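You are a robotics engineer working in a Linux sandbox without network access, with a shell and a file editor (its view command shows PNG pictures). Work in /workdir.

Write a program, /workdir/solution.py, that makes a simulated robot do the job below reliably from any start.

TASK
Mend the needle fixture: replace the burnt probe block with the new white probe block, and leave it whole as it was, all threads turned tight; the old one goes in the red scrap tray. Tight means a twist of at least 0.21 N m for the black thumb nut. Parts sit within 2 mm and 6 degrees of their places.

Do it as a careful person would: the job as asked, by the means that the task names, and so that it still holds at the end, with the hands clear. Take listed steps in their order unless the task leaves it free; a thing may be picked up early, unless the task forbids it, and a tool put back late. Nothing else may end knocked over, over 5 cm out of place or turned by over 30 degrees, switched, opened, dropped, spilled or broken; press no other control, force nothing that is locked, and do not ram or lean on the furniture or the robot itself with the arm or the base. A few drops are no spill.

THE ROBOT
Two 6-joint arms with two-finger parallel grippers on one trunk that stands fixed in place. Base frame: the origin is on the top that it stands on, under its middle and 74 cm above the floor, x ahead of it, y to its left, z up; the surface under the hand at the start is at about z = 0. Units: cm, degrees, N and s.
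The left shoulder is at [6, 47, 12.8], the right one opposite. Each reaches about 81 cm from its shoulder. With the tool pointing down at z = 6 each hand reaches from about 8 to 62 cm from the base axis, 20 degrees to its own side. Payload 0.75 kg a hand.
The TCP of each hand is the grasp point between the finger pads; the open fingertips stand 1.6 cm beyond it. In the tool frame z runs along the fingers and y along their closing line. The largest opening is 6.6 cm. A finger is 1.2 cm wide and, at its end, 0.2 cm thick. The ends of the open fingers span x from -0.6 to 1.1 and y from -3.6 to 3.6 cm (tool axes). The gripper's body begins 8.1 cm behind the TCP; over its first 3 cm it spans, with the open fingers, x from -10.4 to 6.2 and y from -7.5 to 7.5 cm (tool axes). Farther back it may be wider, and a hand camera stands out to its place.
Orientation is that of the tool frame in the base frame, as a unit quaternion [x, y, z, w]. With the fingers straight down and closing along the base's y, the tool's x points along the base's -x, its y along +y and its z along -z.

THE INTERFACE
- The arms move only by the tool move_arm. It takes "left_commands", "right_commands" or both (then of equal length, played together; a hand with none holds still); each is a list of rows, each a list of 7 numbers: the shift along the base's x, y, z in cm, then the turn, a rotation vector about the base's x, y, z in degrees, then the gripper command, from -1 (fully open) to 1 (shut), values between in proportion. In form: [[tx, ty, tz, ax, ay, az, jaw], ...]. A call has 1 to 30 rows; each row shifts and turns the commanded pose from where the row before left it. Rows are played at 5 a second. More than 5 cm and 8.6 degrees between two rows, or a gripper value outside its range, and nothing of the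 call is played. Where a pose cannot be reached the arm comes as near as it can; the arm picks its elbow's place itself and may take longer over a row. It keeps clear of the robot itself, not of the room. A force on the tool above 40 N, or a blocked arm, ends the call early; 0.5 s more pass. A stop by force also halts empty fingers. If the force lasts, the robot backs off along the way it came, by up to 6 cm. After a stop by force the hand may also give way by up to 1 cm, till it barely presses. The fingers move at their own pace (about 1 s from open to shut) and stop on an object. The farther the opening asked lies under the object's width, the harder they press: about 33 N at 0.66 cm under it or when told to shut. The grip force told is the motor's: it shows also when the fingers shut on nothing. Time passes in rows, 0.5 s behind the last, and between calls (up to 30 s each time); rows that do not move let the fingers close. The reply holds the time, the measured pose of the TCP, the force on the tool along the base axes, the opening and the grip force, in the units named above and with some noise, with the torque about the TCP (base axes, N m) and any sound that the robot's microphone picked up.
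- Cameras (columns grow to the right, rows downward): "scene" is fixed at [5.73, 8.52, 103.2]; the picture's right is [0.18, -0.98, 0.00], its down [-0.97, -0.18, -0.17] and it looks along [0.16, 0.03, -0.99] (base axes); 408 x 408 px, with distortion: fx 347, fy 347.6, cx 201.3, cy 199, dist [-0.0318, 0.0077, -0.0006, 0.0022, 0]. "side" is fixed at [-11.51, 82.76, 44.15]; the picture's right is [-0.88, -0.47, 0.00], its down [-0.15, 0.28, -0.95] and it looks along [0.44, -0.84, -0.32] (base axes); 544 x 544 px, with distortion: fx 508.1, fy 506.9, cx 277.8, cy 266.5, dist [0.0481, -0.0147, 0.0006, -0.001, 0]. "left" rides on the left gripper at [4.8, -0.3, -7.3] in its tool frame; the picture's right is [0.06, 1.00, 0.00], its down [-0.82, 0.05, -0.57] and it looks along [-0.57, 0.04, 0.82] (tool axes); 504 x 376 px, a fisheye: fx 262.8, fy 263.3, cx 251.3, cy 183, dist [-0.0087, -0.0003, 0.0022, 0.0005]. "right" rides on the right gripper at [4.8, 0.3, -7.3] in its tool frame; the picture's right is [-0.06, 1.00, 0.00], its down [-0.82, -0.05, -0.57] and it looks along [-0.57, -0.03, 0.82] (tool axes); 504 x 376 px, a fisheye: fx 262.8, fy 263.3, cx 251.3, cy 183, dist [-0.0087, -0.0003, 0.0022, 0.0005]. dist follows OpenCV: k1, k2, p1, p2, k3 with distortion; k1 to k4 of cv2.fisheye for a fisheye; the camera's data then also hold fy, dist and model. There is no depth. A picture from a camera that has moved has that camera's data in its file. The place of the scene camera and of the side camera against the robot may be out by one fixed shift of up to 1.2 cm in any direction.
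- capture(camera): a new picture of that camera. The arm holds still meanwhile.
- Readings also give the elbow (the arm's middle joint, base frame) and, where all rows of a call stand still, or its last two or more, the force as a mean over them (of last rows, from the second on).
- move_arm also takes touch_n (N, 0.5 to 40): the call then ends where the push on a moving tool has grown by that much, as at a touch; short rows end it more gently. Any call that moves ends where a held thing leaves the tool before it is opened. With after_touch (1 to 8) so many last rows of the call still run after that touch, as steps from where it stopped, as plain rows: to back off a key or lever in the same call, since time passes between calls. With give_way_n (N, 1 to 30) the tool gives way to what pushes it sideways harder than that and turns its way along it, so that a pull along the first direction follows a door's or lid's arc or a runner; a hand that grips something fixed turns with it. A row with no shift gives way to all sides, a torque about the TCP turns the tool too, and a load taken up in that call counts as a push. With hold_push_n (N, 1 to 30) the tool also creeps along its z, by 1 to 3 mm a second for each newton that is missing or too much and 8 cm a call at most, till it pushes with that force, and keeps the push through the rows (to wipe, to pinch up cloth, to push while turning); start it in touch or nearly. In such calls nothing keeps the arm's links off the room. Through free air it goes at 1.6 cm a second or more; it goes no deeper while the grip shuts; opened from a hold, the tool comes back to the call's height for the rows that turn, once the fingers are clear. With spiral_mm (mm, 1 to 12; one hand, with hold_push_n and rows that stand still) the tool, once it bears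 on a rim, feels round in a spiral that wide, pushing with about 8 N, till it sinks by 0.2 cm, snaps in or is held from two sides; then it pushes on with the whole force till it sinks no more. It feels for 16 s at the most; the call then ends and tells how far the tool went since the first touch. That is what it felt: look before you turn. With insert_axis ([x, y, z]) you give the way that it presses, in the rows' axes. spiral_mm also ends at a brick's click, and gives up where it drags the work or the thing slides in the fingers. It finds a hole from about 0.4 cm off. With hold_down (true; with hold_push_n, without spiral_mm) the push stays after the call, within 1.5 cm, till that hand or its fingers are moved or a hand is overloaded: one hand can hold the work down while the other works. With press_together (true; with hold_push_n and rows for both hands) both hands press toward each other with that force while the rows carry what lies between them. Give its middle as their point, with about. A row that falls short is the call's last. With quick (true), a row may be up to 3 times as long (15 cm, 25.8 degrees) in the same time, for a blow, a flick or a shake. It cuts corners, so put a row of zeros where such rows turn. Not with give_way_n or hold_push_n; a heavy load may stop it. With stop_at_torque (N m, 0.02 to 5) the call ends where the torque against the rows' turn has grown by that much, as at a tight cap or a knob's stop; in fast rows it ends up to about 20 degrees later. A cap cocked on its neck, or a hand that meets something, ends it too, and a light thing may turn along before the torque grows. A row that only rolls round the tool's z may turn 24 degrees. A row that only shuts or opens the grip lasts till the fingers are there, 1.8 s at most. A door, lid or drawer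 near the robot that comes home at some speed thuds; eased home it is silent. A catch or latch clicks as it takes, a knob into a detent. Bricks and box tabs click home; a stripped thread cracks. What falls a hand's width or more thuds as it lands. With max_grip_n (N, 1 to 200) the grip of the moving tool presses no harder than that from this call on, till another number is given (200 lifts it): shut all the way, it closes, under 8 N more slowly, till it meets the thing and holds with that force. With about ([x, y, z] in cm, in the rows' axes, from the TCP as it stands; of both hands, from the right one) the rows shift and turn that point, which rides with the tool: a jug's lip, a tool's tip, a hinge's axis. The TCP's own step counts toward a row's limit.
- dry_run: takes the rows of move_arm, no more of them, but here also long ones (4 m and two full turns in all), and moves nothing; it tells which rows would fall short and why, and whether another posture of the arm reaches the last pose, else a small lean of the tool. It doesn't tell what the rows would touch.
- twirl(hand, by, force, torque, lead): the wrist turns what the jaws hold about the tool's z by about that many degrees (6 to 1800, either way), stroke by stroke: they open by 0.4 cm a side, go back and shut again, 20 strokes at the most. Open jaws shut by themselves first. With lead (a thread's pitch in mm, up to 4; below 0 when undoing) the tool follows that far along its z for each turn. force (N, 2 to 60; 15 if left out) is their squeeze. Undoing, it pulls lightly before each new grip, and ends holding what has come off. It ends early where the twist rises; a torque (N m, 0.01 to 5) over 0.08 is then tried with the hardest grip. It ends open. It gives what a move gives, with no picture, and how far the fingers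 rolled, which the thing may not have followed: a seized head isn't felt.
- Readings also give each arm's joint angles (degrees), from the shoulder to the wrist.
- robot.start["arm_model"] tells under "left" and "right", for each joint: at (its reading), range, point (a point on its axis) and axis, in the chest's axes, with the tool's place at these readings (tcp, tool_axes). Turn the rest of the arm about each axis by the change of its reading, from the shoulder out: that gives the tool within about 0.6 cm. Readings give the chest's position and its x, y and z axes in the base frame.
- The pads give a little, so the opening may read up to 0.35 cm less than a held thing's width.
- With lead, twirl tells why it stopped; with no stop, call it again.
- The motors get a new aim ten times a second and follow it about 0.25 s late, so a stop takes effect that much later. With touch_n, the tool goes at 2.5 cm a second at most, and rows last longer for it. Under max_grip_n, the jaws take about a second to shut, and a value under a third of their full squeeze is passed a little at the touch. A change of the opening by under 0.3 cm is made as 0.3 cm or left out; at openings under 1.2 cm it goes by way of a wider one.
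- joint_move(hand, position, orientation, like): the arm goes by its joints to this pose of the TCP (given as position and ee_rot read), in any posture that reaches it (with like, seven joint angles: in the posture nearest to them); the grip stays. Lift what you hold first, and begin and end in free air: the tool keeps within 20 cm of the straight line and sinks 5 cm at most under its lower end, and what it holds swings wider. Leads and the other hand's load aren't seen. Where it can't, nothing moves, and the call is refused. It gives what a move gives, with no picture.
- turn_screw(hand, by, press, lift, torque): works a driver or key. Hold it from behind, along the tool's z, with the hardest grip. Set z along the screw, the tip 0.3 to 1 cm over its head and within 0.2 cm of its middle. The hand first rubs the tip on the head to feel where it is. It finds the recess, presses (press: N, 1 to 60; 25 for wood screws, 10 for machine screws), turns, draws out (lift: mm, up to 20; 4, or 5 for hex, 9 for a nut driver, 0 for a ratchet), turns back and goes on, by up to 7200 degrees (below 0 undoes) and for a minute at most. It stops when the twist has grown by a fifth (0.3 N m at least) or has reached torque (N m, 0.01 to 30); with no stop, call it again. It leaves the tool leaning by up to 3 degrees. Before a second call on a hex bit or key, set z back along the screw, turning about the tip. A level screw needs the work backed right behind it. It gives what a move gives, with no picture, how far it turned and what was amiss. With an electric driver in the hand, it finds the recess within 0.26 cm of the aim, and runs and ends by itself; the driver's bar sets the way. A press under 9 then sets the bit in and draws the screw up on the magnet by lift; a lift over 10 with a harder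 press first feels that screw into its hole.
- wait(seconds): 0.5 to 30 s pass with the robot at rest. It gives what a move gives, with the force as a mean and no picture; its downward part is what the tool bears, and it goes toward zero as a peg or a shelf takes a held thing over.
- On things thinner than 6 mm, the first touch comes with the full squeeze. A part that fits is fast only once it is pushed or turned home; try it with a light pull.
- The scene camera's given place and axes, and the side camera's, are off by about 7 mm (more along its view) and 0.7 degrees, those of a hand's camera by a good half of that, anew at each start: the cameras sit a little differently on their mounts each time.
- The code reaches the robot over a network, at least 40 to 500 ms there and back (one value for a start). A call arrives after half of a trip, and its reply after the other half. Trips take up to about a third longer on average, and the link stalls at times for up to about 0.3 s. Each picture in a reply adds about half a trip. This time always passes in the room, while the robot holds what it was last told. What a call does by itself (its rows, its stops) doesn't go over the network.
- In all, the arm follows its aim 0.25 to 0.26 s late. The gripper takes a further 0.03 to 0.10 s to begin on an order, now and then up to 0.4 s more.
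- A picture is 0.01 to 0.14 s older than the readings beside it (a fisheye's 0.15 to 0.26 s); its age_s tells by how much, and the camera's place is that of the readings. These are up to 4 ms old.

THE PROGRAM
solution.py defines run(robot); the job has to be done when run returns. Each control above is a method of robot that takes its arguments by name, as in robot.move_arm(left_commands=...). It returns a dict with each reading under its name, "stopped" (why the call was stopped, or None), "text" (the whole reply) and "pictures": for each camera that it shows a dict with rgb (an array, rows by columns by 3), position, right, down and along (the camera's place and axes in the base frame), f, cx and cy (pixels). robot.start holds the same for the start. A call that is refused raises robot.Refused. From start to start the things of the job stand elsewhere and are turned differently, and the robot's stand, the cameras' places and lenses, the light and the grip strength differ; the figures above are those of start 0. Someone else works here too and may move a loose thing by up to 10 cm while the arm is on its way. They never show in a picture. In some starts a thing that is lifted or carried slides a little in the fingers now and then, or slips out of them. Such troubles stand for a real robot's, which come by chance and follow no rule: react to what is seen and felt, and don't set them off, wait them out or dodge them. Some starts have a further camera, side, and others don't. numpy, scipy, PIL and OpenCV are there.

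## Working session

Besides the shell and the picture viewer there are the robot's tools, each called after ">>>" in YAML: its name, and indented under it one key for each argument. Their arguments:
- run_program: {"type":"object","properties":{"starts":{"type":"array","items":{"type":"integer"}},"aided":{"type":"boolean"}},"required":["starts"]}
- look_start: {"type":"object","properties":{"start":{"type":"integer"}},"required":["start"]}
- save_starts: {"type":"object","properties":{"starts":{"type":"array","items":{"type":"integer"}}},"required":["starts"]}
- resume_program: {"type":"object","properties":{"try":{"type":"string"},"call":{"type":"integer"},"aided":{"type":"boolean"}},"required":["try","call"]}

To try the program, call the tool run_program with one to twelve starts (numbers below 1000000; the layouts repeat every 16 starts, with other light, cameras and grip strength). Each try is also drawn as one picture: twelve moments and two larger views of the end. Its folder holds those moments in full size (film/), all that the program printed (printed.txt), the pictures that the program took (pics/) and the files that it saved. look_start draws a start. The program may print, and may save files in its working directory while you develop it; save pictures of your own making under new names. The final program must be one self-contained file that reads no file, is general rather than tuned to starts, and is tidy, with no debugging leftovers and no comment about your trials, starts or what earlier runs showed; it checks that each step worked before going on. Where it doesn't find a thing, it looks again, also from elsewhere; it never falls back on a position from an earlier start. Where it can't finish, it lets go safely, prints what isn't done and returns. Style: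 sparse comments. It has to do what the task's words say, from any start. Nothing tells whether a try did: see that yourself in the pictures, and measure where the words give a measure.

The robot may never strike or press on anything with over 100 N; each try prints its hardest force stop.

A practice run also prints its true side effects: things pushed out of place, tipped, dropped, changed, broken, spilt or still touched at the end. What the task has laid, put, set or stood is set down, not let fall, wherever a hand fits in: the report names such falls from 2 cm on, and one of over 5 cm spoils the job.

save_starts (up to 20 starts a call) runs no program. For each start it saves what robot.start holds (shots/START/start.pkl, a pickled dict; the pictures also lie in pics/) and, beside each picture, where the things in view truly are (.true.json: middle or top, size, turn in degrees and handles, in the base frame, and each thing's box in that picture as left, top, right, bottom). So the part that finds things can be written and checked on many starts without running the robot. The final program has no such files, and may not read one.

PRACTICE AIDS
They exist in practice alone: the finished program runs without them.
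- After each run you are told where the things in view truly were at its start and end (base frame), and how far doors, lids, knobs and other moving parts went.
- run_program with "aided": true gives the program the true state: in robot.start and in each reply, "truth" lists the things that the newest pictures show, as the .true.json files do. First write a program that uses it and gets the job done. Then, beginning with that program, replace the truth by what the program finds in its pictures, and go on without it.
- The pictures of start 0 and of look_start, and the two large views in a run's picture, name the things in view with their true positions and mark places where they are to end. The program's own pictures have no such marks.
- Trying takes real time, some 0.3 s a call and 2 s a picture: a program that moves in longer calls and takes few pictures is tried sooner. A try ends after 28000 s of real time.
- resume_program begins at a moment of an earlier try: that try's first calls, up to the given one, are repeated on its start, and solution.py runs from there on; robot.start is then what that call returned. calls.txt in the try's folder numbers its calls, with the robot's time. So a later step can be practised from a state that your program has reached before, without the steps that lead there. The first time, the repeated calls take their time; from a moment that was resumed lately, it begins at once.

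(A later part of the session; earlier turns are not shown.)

View /workdir/runs/079_start373/film.png

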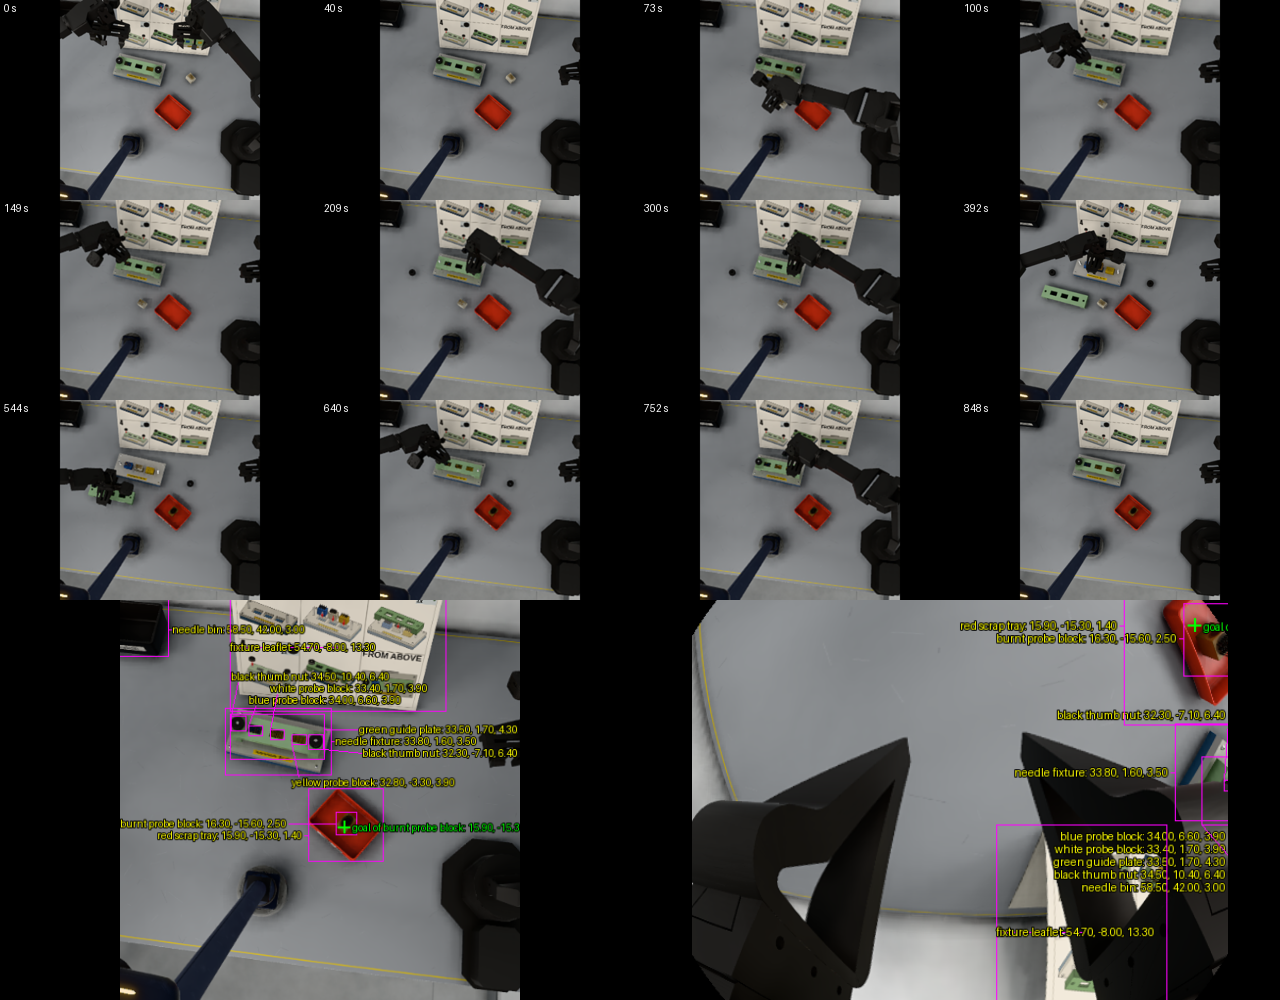

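>>> run_program:
  starts: [384,385,386,387,388,389,390,391,392,393,394,395]

```text
start 384: the program ran to its end; ended at 771 s after 429 calls; force stops 0; side effects: none; picture: runs/080_start384/film.png
truly, at the start (base frame, cm): needle fixture middle [28.0, 20.5, 3.5], turned -90.0 degrees; blue probe block middle [27.7, 25.5, 3.9], turned -90.0 degrees; white probe block middle [20.7, 0.4, 2.1], turned -17.0 degrees; yellow probe block middle [27.7, 15.5, 3.9], turned -90.0 degrees; green guide plate middle [27.7, 20.5, 4.3], turned -90.0 degrees; black thumb nut middle [27.7, 29.3, 6.4], turned -90.0 degrees; black thumb nut middle [27.7, 11.7, 6.4], turned -90.0 degrees; burnt probe block middle [27.7, 20.5, 3.9], turned -90.0 degrees; red scrap tray top [21.9, -22.4, 0.4], turned -136.0 degrees; fixture leaflet middle [51.0, 3.0, 13.3], turned -94.0 degrees; red scrap tray middle [21.9, -22.4, 1.4], turned -136.0 degrees; needle bin middle [58.5, 57.0, 3.0], turned -90.0 degrees
truly, at the end (base frame, cm): needle fixture middle [27.7, 20.5, 3.5], turned -89.0 degrees; blue probe block middle [27.3, 25.5, 3.9], turned -89.0 degrees; white probe block middle [27.3, 20.5, 3.9], turned -89.0 degrees; yellow probe block middle [27.4, 15.5, 3.9], turned -89.0 degrees; green guide plate middle [27.4, 20.4, 4.3], turned -89.0 degrees; black thumb nut middle [27.2, 29.3, 6.4], turned -170.0 degrees; black thumb nut middle [27.5, 11.7, 6.4], turned -25.0 degrees; burnt probe block middle [22.0, -22.8, 2.5], turned -136.0 degrees; red scrap tray top [21.9, -22.4, 0.4], turned -136.0 degrees; red scrap tray middle [21.9, -22.4, 1.4], turned -136.0 degrees; needle bin middle [58.5, 57.0, 3.0], turned -90.0 degrees
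nut tightened to 0.37 N m as read
nut tightened to 0.41 N m as read
The fixture is mended.

start 385: the program ran to its end; ended at 859 s after 466 calls; force stops 0; side effects: none; picture: runs/080_start385/film.png
truly, at the start (base frame, cm): needle fixture middle [35.0, 8.2, 3.5], turned -101.0 degrees; blue probe block middle [35.5, 13.2, 3.9], turned -101.0 degrees; white probe block middle [13.5, -23.6, 2.1], turned -180.0 degrees; yellow probe block middle [33.7, 3.4, 3.9], turned -101.0 degrees; green guide plate middle [34.6, 8.3, 4.3], turned -101.0 degrees; black thumb nut middle [36.2, 16.9, 6.4], turned -101.0 degrees; black thumb nut middle [33.0, -0.4, 6.4], turned -101.0 degrees; burnt probe block middle [34.6, 8.3, 3.9], turned -101.0 degrees; red scrap tray top [17.7, -8.1, 0.4], turned -162.0 degrees; red scrap tray middle [17.7, -8.1, 1.4], turned -162.0 degrees; fixture leaflet middle [59.4, -4.6, 13.3], turned -90.0 degrees
truly, at the end (base frame, cm): needle fixture middle [34.8, 8.0, 3.5], turned -102.0 degrees; blue probe block middle [35.4, 13.0, 3.9], turned -102.0 degrees; white probe block middle [34.5, 8.1, 3.9], turned 78.0 degrees; yellow probe block middle [33.4, 3.2, 3.9], turned -102.0 degrees; green guide plate middle [34.4, 8.1, 4.3], turned -102.0 degrees; black thumb nut middle [36.2, 16.7, 6.4], turned 39.0 degrees; black thumb nut middle [32.6, -0.5, 6.4], turned 33.0 degrees; burnt probe block middle [17.6, -8.3, 2.5], turned -72.0 degrees; red scrap tray top [17.7, -8.1, 0.4], turned -162.0 degrees; red scrap tray middle [17.7, -8.1, 1.4], turned -162.0 degrees; needle bin middle [63.5, 52.0, 3.0], turned -90.0 degrees
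nut tightened to 0.41 N m as read
nut tightened to 0.44 N m as read
The fixture is mended.

start 386: the program ran to its end; ended at 956 s after 480 calls; force stops 0; side effects: none; picture: runs/080_start386/film.png
truly, at the start (base frame, cm): needle fixture middle [31.6, 3.8, 3.5], turned -90.0 degrees; blue probe block middle [31.3, 8.8, 3.9], turned -90.0 degrees; white probe block middle [24.2, -23.4, 2.1], turned 140.0 degrees; yellow probe block middle [31.3, -1.2, 3.9], turned -90.0 degrees; green guide plate middle [31.3, 3.8, 4.3], turned -90.0 degrees; black thumb nut middle [31.3, 12.6, 6.4], turned -90.0 degrees; black thumb nut middle [31.3, -5.0, 6.4], turned -90.0 degrees; burnt probe block middle [31.3, 3.8, 3.9], turned -90.0 degrees; red scrap tray top [13.7, -6.3, 0.4], turned -112.0 degrees; fixture leaflet middle [55.7, -12.8, 13.3], turned -106.0 degrees; red scrap tray middle [13.7, -6.3, 1.4], turned -112.0 degrees
truly, at the end (base frame, cm): needle fixture middle [31.2, 3.8, 3.5], turned -91.0 degrees; blue probe block middle [30.9, 8.8, 3.9], turned -91.0 degrees; white probe block middle [30.8, 3.8, 3.9], turned 89.0 degrees; yellow probe block middle [30.8, -1.2, 3.9], turned -91.0 degrees; green guide plate middle [30.8, 3.8, 4.3], turned -91.0 degrees; black thumb nut middle [30.9, 12.6, 6.4], turned 96.0 degrees; black thumb nut middle [30.8, -5.0, 6.4], turned 34.0 degrees; burnt probe block middle [13.4, -5.9, 2.5], turned -22.0 degrees; red scrap tray top [13.7, -6.3, 0.4], turned -112.0 degrees; needle bin middle [63.5, 42.0, 3.0], turned -90.0 degrees; fixture leaflet middle [55.7, -12.8, 13.3], turned -106.0 degrees; red scrap tray middle [13.7, -6.3, 1.4], turned -112.0 degrees
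nut tightened to 0.39 N m as read
nut tightened to 0.42 N m as read
The fixture is mended.

start 387: the program ran to its end; ended at 769 s after 466 calls; force stops 0; side effects: none; picture: runs/080_start387/film.png
truly, at the start (base frame, cm): needle fixture middle [30.1, 7.6, 3.5], turned -97.0 degrees; blue probe block middle [30.3, 12.6, 3.9], turned -97.0 degrees; white probe block middle [17.9, -17.5, 2.1], turned -36.0 degrees; yellow probe block middle [29.1, 2.6, 3.9], turned -97.0 degrees; green guide plate middle [29.7, 7.6, 4.3], turned -97.0 degrees; black thumb nut middle [30.8, 16.3, 6.4], turned -97.0 degrees; black thumb nut middle [28.7, -1.1, 6.4], turned -97.0 degrees; burnt probe block middle [29.7, 7.6, 3.9], turned -97.0 degrees; red scrap tray top [3.0, -12.2, 0.4], turned -2.0 degrees; fixture leaflet middle [51.0, 1.0, 13.3], turned -97.0 degrees; red scrap tray middle [3.0, -12.2, 1.4], turned -2.0 degrees
truly, at the end (base frame, cm): needle fixture middle [30.0, 7.7, 3.5], turned -96.0 degrees; blue probe block middle [30.2, 12.7, 3.9], turned -96.0 degrees; white probe block middle [29.6, 7.8, 3.9], turned -96.0 degrees; yellow probe block middle [29.1, 2.8, 3.9], turned -96.0 degrees; green guide plate middle [29.6, 7.8, 4.3], turned -96.0 degrees; black thumb nut middle [30.6, 16.5, 6.4], turned 154.0 degrees; black thumb nut middle [28.7, -1.0, 6.4], turned 8.0 degrees; burnt probe block middle [3.2, -13.4, 2.5], turned -1.0 degrees; red scrap tray top [3.0, -12.2, 0.4], turned -2.0 degrees; needle bin middle [58.5, 47.0, 3.0], turned -90.0 degrees; red scrap tray middle [3.0, -12.2, 1.4], turned -2.0 degrees
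the white block is not where it was
nut tightened to 0.46 N m as read
nut tightened to 0.41 N m as read
The fixture is mended.

start 388: the program ran to its end; ended at 777 s after 425 calls; force stops 0; side effects: none; picture: runs/080_start388/film.png
truly, at the start (base frame, cm): needle fixture middle [33.9, 5.7, 3.5], turned -92.0 degrees; blue probe block middle [33.8, 10.7, 3.9], turned -92.0 degrees; white probe block middle [26.6, -15.9, 2.1], turned -54.0 degrees; yellow probe block middle [33.4, 0.8, 3.9], turned -92.0 degrees; green guide plate middle [33.6, 5.8, 4.3], turned -92.0 degrees; black thumb nut middle [34.0, 14.5, 6.4], turned -92.0 degrees; black thumb nut middle [33.2, -3.0, 6.4], turned -92.0 degrees; burnt probe block middle [33.6, 5.8, 3.9], turned -92.0 degrees; red scrap tray top [19.1, -2.9, 0.4], turned 69.0 degrees; fixture leaflet middle [53.8, 6.8, 13.3], turned -88.0 degrees; red scrap tray middle [19.1, -2.9, 1.4], turned 69.0 degrees
truly, at the end (base frame, cm): needle fixture middle [33.9, 5.7, 3.5], turned -93.0 degrees; blue probe block middle [33.8, 10.7, 3.9], turned -93.0 degrees; white probe block middle [33.6, 5.7, 3.9], turned -93.0 degrees; yellow probe block middle [33.3, 0.7, 3.9], turned -93.0 degrees; green guide plate middle [33.6, 5.7, 4.3], turned -93.0 degrees; black thumb nut middle [34.0, 14.5, 6.4], turned 104.0 degrees; black thumb nut middle [33.1, -3.0, 6.4], turned 62.0 degrees; burnt probe block middle [19.2, -2.8, 2.5], turned -111.0 degrees; red scrap tray top [19.1, -2.9, 0.4], turned 69.0 degrees; needle bin middle [63.5, 47.0, 3.0], turned -90.0 degrees; red scrap tray middle [19.1, -2.9, 1.4], turned 69.0 degrees; fixture leaflet middle [53.8, 6.8, 13.3], turned -88.0 degrees
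nut tightened to 0.40 N m as read
nut tightened to 0.40 N m as read
The fixture is mended.

start 389: the program ran to its end; ended at 781 s after 462 calls; force stops 0; side effects: none; picture: runs/080_start389/film.png
truly, at the start (base frame, cm): needle fixture middle [34.2, 1.5, 3.5], turned -98.0 degrees; blue probe block middle [34.5, 6.5, 3.9], turned -98.0 degrees; white probe block middle [32.5, -21.9, 2.1], turned 46.0 degrees; yellow probe block middle [33.1, -3.4, 3.9], turned -98.0 degrees; green guide plate middle [33.8, 1.5, 4.3], turned -98.0 degrees; black thumb nut middle [35.0, 10.3, 6.4], turned -98.0 degrees; black thumb nut middle [32.6, -7.2, 6.4], turned -98.0 degrees; burnt probe block middle [33.8, 1.5, 3.9], turned -98.0 degrees; red scrap tray top [15.9, -15.3, 0.4], turned -125.0 degrees; fixture leaflet middle [54.7, -8.0, 13.3], turned -89.0 degrees; red scrap tray middle [15.9, -15.3, 1.4], turned -125.0 degrees
truly, at the end (base frame, cm): needle fixture middle [34.0, 1.5, 3.5], turned -97.0 degrees; blue probe block middle [34.3, 6.5, 3.9], turned -97.0 degrees; white probe block middle [33.7, 1.6, 3.9], turned 83.0 degrees; yellow probe block middle [33.0, -3.4, 3.9], turned -97.0 degrees; green guide plate middle [33.6, 1.5, 4.3], turned -97.0 degrees; black thumb nut middle [34.8, 10.3, 6.4], turned 96.0 degrees; black thumb nut middle [32.6, -7.1, 6.4], turned 37.0 degrees; burnt probe block middle [15.8, -15.5, 2.5], turned -35.0 degrees; red scrap tray top [15.9, -15.3, 0.4], turned -125.0 degrees; needle bin middle [58.5, 42.0, 3.0], turned -90.0 degrees; red scrap tray middle [15.9, -15.3, 1.4], turned -125.0 degrees; fixture leaflet middle [54.7, -8.0, 13.3], turned -89.0 degrees
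stopped in row 8 (left hand): the held thing left the tool; the commanded pose is now the measured one
nut tightened to 0.44 N m as read
nut tightened to 0.42 N m as read
The fixture is mended.

start 390: the program ran to its end; ended at 809 s after 481 calls; force stops 0; side effects: none; picture: runs/080_start390/film.png
truly, at the start (base frame, cm): needle fixture middle [22.2, 13.4, 3.5], turned -104.0 degrees; blue probe block middle [23.0, 18.3, 3.9], turned -104.0 degrees; white probe block middle [26.6, -12.3, 2.1], turned 66.0 degrees; yellow probe block middle [20.6, 8.6, 3.9], turned -104.0 degrees; green guide plate middle [21.8, 13.5, 4.3], turned -104.0 degrees; black thumb nut middle [23.9, 22.0, 6.4], turned -104.0 degrees; black thumb nut middle [19.8, 4.9, 6.4], turned -104.0 degrees; burnt probe block middle [21.8, 13.5, 3.9], turned -104.0 degrees; red scrap tray top [10.0, -13.9, 0.4], turned 94.0 degrees; fixture leaflet middle [46.1, -9.8, 13.3], turned -78.0 degrees; red scrap tray middle [10.0, -13.9, 1.4], turned 94.0 degrees
truly, at the end (base frame, cm): needle fixture middle [21.5, 13.7, 3.5], turned -103.0 degrees; blue probe block middle [22.2, 18.7, 3.9], turned -103.0 degrees; white probe block middle [21.2, 13.8, 3.9], turned 77.0 degrees; yellow probe block middle [20.0, 8.9, 3.9], turned -103.0 degrees; green guide plate middle [21.1, 13.9, 4.3], turned -102.0 degrees; black thumb nut middle [23.0, 22.4, 6.4], turned 146.0 degrees; black thumb nut middle [19.2, 5.2, 6.4], turned 51.0 degrees; burnt probe block middle [9.7, -15.2, 2.5], turned -176.0 degrees; red scrap tray top [10.0, -13.8, 0.4], turned 94.0 degrees; needle bin middle [58.5, 47.0, 3.0], turned -90.0 degrees; fixture leaflet middle [46.1, -9.8,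 13.3], turned -78.0 degrees; red scrap tray middle [10.0, -13.8, 1.4], turned 94.0 degrees
nut tightened to 0.40 N m as read
nut tightened to 0.39 N m as read
The fixture is mended.

start 391: the program ran to its end; ended at 761 s after 432 calls; force stops 0; side effects: none; picture: runs/080_start391/film.png
truly, at the start (base frame, cm): needle fixture middle [36.6, 2.5, 3.5], turned -85.0 degrees; blue probe block middle [35.8, 7.4, 3.9], turned -85.0 degrees; white probe block middle [26.5, -13.2, 2.1], turned 135.0 degrees; yellow probe block middle [36.7, -2.5, 3.9], turned -85.0 degrees; green guide plate middle [36.3, 2.5, 4.3], turned -85.0 degrees; black thumb nut middle [35.4, 11.2, 6.4], turned -85.0 degrees; black thumb nut middle [37.1, -6.3, 6.4], turned -85.0 degrees; burnt probe block middle [36.3, 2.5, 3.9], turned -85.0 degrees; red scrap tray top [14.3, 0.5, 0.4], turned -13.0 degrees; fixture leaflet middle [60.1, -8.8, 13.3], turned -89.0 degrees; red scrap tray middle [14.3, 0.5, 1.4], turned -13.0 degrees
truly, at the end (base frame, cm): needle fixture middle [36.3, 2.5, 3.5], turned -84.0 degrees; blue probe block middle [35.5, 7.4, 3.9], turned -84.0 degrees; white probe block middle [36.0, 2.5, 3.9], turned -84.0 degrees; yellow probe block middle [36.5, -2.5, 3.9], turned -84.0 degrees; green guide plate middle [36.0, 2.5, 4.3], turned -84.0 degrees; black thumb nut middle [35.1, 11.2, 6.4], turned 102.0 degrees; black thumb nut middle [36.8, -6.3, 6.4], turned 38.0 degrees; burnt probe block middle [16.8, 0.2, 2.5], turned -103.0 degrees; red scrap tray top [14.3, 0.5, 0.4], turned -13.0 degrees; needle bin middle [63.5, 52.0, 3.0], turned -90.0 degrees
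nut tightened to 0.38 N m as read
nut tightened to 0.38 N m as read
The fixture is mended.

start 392: the program ran to its end; ended at 849 s after 412 calls; force stops 0; side effects: none; picture: runs/080_start392/film.png
truly, at the start (base frame, cm): needle fixture middle [35.8, 15.1, 3.5], turned -102.0 degrees; blue probe block middle [36.5, 20.1, 3.9], turned -102.0 degrees; white probe block middle [20.4, -5.5, 2.1], turned -49.0 degrees; yellow probe block middle [34.3, 10.3, 3.9], turned -102.0 degrees; green guide plate middle [35.4, 15.2, 4.3], turned -102.0 degrees; black thumb nut middle [37.3, 23.8, 6.4], turned -102.0 degrees; black thumb nut middle [33.5, 6.6, 6.4], turned -102.0 degrees; burnt probe block middle [35.4, 15.2, 3.9], turned -102.0 degrees; red scrap tray top [15.8, 8.2, 0.4], turned 94.0 degrees; fixture leaflet middle [56.9, 6.4, 13.3], turned -85.0 degrees; red scrap tray middle [15.8, 8.2, 1.4], turned 94.0 degrees; needle bin middle [63.5, 57.0, 3.0], turned -90.0 degrees
truly, at the end (base frame, cm): needle fixture middle [35.7, 15.3, 3.5], turned -103.0 degrees; blue probe block middle [36.4, 20.3, 3.9], turned -103.0 degrees; white probe block middle [35.3, 15.4, 3.9], turned -103.0 degrees; yellow probe block middle [34.2, 10.5, 3.9], turned -103.0 degrees; green guide plate middle [35.3, 15.4, 4.3], turned -103.0 degrees; black thumb nut middle [37.3, 24.0, 6.4], turned 50.0 degrees; black thumb nut middle [33.3, 6.8, 6.4], turned -126.0 degrees; burnt probe block middle [15.5, 8.3, 2.5], turned -86.0 degrees; red scrap tray top [15.8, 8.2, 0.4], turned 94.0 degrees; red scrap tray middle [15.8, 8.2, 1.4], turned 94.0 degrees; needle bin middle [63.5, 57.0, 3.0], turned -90.0 degrees
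nut tightened to 0.38 N m as read
nut tightened to 0.40 N m as read
The fixture is mended.

start 393: the program ran to its end; ended at 786 s after 468 calls; force stops 0; side effects: none; picture: runs/080_start393/film.png
truly, at the start (base frame, cm): needle fixture middle [27.1, 15.4, 3.5], turned -56.0 degrees; blue probe block middle [24.0, 19.4, 3.9], turned -56.0 degrees; white probe block middle [27.7, -7.4, 2.1], turned -104.0 degrees; yellow probe block middle [29.6, 11.1, 3.9], turned -56.0 degrees; green guide plate middle [26.8, 15.2, 4.3], turned -56.0 degrees; black thumb nut middle [21.9, 22.5, 6.4], turned -56.0 degrees; black thumb nut middle [31.8, 7.9, 6.4], turned -56.0 degrees; burnt probe block middle [26.8, 15.2, 3.9], turned -56.0 degrees; red scrap tray top [15.5, -12.6, 0.4], turned -141.0 degrees; fixture leaflet middle [51.7, 8.4, 13.3], turned -94.0 degrees; red scrap tray middle [15.5, -12.6, 1.4], turned -141.0 degrees
truly, at the end (base frame, cm): needle fixture middle [26.8, 15.5, 3.5], turned -55.0 degrees; blue probe block middle [23.7, 19.4, 3.9], turned -55.0 degrees; white probe block middle [26.5, 15.3, 3.9], turned -55.0 degrees; yellow probe block middle [29.4, 11.2, 3.9], turned -55.0 degrees; green guide plate middle [26.5, 15.4, 4.3], turned -55.0 degrees; black thumb nut middle [21.6, 22.6, 6.4], turned 172.0 degrees; black thumb nut middle [31.5, 8.1, 6.4], turned 17.0 degrees; burnt probe block middle [15.4, -12.7, 2.5], turned -141.0 degrees; red scrap tray top [15.5, -12.6, 0.4], turned -141.0 degrees; needle bin middle [58.5, 57.0, 3.0], turned -90.0 degrees; red scrap tray middle [15.5, -12.6, 1.4], turned -141.0 degrees; fixture leaflet middle [51.7, 8.4, 13.3], turned -94.0 degrees
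nut tightened to 0.37 N m as read
nut tightened to 0.38 N m as read
The fixture is mended.

start 394: the program ran to its end; ended at 798 s after 468 calls; force stops 0; side effects: none; picture: runs/080_start394/film.png
truly, at the start (base frame, cm): needle fixture middle [35.7, 10.3, 3.5], turned -92.0 degrees; blue probe block middle [35.6, 15.3, 3.9], turned -92.0 degrees; white probe block middle [11.8, -27.7, 2.1], turned -170.0 degrees; yellow probe block middle [35.2, 5.3, 3.9], turned -92.0 degrees; green guide plate middle [35.4, 10.3, 4.3], turned -92.0 degrees; black thumb nut middle [35.8, 19.1, 6.4], turned -92.0 degrees; black thumb nut middle [35.0, 1.5, 6.4], turned -92.0 degrees; burnt probe block middle [35.4, 10.3, 3.9], turned -92.0 degrees; red scrap tray top [26.7, -16.2, 0.4], turned -9.0 degrees; red scrap tray middle [26.7, -16.2, 1.4], turned -9.0 degrees; fixture leaflet middle [55.0, 4.6, 13.3], turned -85.0 degrees; needle bin middle [63.5, 47.0, 3.0], turned -90.0 degrees
truly, at the end (base frame, cm): needle fixture middle [35.8, 10.3, 3.5], turned -93.0 degrees; blue probe block middle [35.7, 15.3, 3.9], turned -93.0 degrees; white probe block middle [35.5, 10.3, 3.9], turned 86.0 degrees; yellow probe block middle [35.1, 5.3, 3.9], turned -93.0 degrees; green guide plate middle [35.4, 10.3, 4.3], turned -93.0 degrees; black thumb nut middle [36.0, 19.1, 6.4], turned 34.0 degrees; black thumb nut middle [34.9, 1.5, 6.4], turned -103.0 degrees; burnt probe block middle [26.7, -16.3, 2.5], turned -99.0 degrees; red scrap tray top [26.7, -16.2, 0.4], turned -9.0 degrees; red scrap tray middle [26.7, -16.2, 1.4], turned -9.0 degrees; needle bin middle [63.5, 47.0, 3.0], turned -90.0 degrees
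nut tightened to 0.39 N m as read
nut tightened to 0.49 N m as read
The fixture is mended.

start 395: the program ran to its end; ended at 733 s after 422 calls; force stops 0; side effects: none; picture: runs/080_start395/film.png
truly, at the start (base frame, cm): needle fixture middle [33.7, 22.3, 3.5], turned -120.0 degrees; blue probe block middle [35.9, 26.8, 3.9], turned -120.0 degrees; white probe block middle [23.5, -8.8, 2.1], turned -4.0 degrees; yellow probe block middle [30.9, 18.2, 3.9], turned -120.0 degrees; green guide plate middle [33.4, 22.5, 4.3], turned -120.0 degrees; black thumb nut middle [37.9, 30.1, 6.4], turned -120.0 degrees; black thumb nut middle [29.0, 14.9, 6.4], turned -120.0 degrees; burnt probe block middle [33.4, 22.5, 3.9], turned -120.0 degrees; red scrap tray top [31.3, 1.0, 0.4], turned -10.0 degrees
truly, at the end (base frame, cm): needle fixture middle [33.7, 22.4, 3.5], turned -121.0 degrees; blue probe block middle [35.9, 26.9, 3.9], turned -121.0 degrees; white probe block middle [33.4, 22.6, 3.9], turned 59.0 degrees; yellow probe block middle [30.8, 18.3, 3.9], turned -121.0 degrees; green guide plate middle [33.4, 22.6, 4.3], turned -121.0 degrees; black thumb nut middle [37.8, 30.2, 6.4], turned -160.0 degrees; black thumb nut middle [28.9, 15.0, 6.4], turned -80.0 degrees; burnt probe block middle [31.4, 1.0, 2.5], turned -100.0 degrees; red scrap tray top [31.3, 1.0, 0.4], turned -10.0 degrees; needle bin middle [63.5, 57.0, 3.0], turned -90.0 degrees; red scrap tray middle [31.3, 1.0, 1.4], turned -10.0 degrees
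nut tightened to 0.39 N m as read
nut tightened to 0.41 N m as read
The fixture is mended.
```

```bash
cd /workdir && cmp solution.py tmp/final_k.py && grep -n "#" solution.py; echo; grep -n "print(\|open(\|import \|pickle\|truth" solution.py; echo; sed -n 1,16p solution.py; tail -26 solution.py; python3 - <<'EOF'
import ast, re, collections
s=open('/workdir/solution.py').read(); t=ast.parse(s)
words=collections.Counter(re.findall(r'[A-Za-z_]\w*', s))
for n in ast.walk(t):
    if isinstance(n,(ast.FunctionDef,ast.ClassDef)) and words[n.name]<2: print('unused def', n.name)
    if isinstance(n,ast.Name) and isinstance(n.ctx,ast.Store) and words[n.id]<2: print('unused name', n.id, n.lineno)
    if isinstance(n,ast.Attribute) and isinstance(n.ctx,ast.Store) and words[n.attr]<2: print('unused attr', n.attr)
for f in ast.walk(t):
    if isinstance(f,ast.FunctionDef):
        loads={n.id for n in ast.walk(f) if isinstance(n,ast.Name) and isinstance(n.ctx,ast.Load)}
        for n in ast.walk(f):
            if isinstance(n,ast.Name) and isinstance(n.ctx,ast.Store) and n.id not in loads and n.id!='_': print('local unused', f.name, n.id)
        for a in f.args.args:
            if a.arg not in loads and a.arg!='self': print('arg unused', f.name, a.arg)
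EOF
```

```text
173:# the way the colour changes on stepping onto a face; ANY takes every step
367:# the ends of three edges of a finger, in the tool frame with the jaws shut
374:# the strip of the plate between its windows and its edge
586:# a pattern is its height, its reach, the turns to try, and terms of gain, tint and stencil
602:# how far each joint's command has to lead before friction lets it move
605:# bends the elbow and keeps the hand's pitch
886:# twists as read, which takes in up to 0.09 N m of the wrist's friction
993:    # Moving about
1077:    # Looking
1275:            # the fixture's many edges make a block seem to stand where none does
1303:            # a plate on its back fits as one that is sunk into the table
1385:    # Taking up and setting down
1440:            # turned across, the gripper's body would meet the arm's own base
1450:            # a block that is cocked in its pocket rights itself as it comes up
1550:            # a stall without a push comes from the joints' friction
1560:        # a finger that brushes the part can catch on it
1595:    # The steps of the job
1831:        # the plate hides the fixture once it is over it
1895:    # When something goes wrong

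4:and to the load in the fingers, which also shows how far the arms' readings lie from the truth. Every step is checked
8:import copy
10:import cv2
11:import numpy as np
12:from scipy.spatial.transform import Rotation as Rot
639:    """One arm: keeps track of its commanded pose and of how far its readings lie from the truth."""
1881:                print(f'nut tightened to {peak:.2f} N m as read')
1930:                print(snag)
1932:                print(stuck)
1945:                print(snag)
1972:    print('Not done: ' + ', '.join(left) if left else 'The fixture is mended.')

"""Replaces the burnt probe block of the needle fixture with the new white one.

The scene camera finds the things roughly. The hand cameras then fit edge models to the fixture, to the loose parts
and to the load in the fingers, which also shows how far the arms' readings lie from the truth. Every step is checked
by sight or touch and is taken up again when it fails. Lengths are in cm; the fixture's frame lies on the table under
the middle of its plate, with x along the row of blocks.
"""
import copy

import cv2
import numpy as np
from scipy.spatial.transform import Rotation as Rot


def pose_of(R, p):
    T = np.eye(4)


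class Link:
    """The robot with its latest readings."""

    def __init__(self, robot):
        self.robot, self.Refused = robot, robot.Refused
        self.start = self.last = robot.start

    def move_arm(self, **arguments):
        self.last = self.robot.move_arm(**arguments)
        return self.last

    def capture(self, camera):
        return self.robot.capture(camera=camera)


def run(robot):
    job = Job(Link(robot))
    steps = job.steps()
    while steps and job.attempt(*steps[0][1:]):
        steps.pop(0)
    left = [step[0] for step in steps]
    if not job.withdraw():
        left.append('take the hands clear')
    print('Not done: ' + ', '.join(left) if left else 'The fixture is mended.')
unused def run
```

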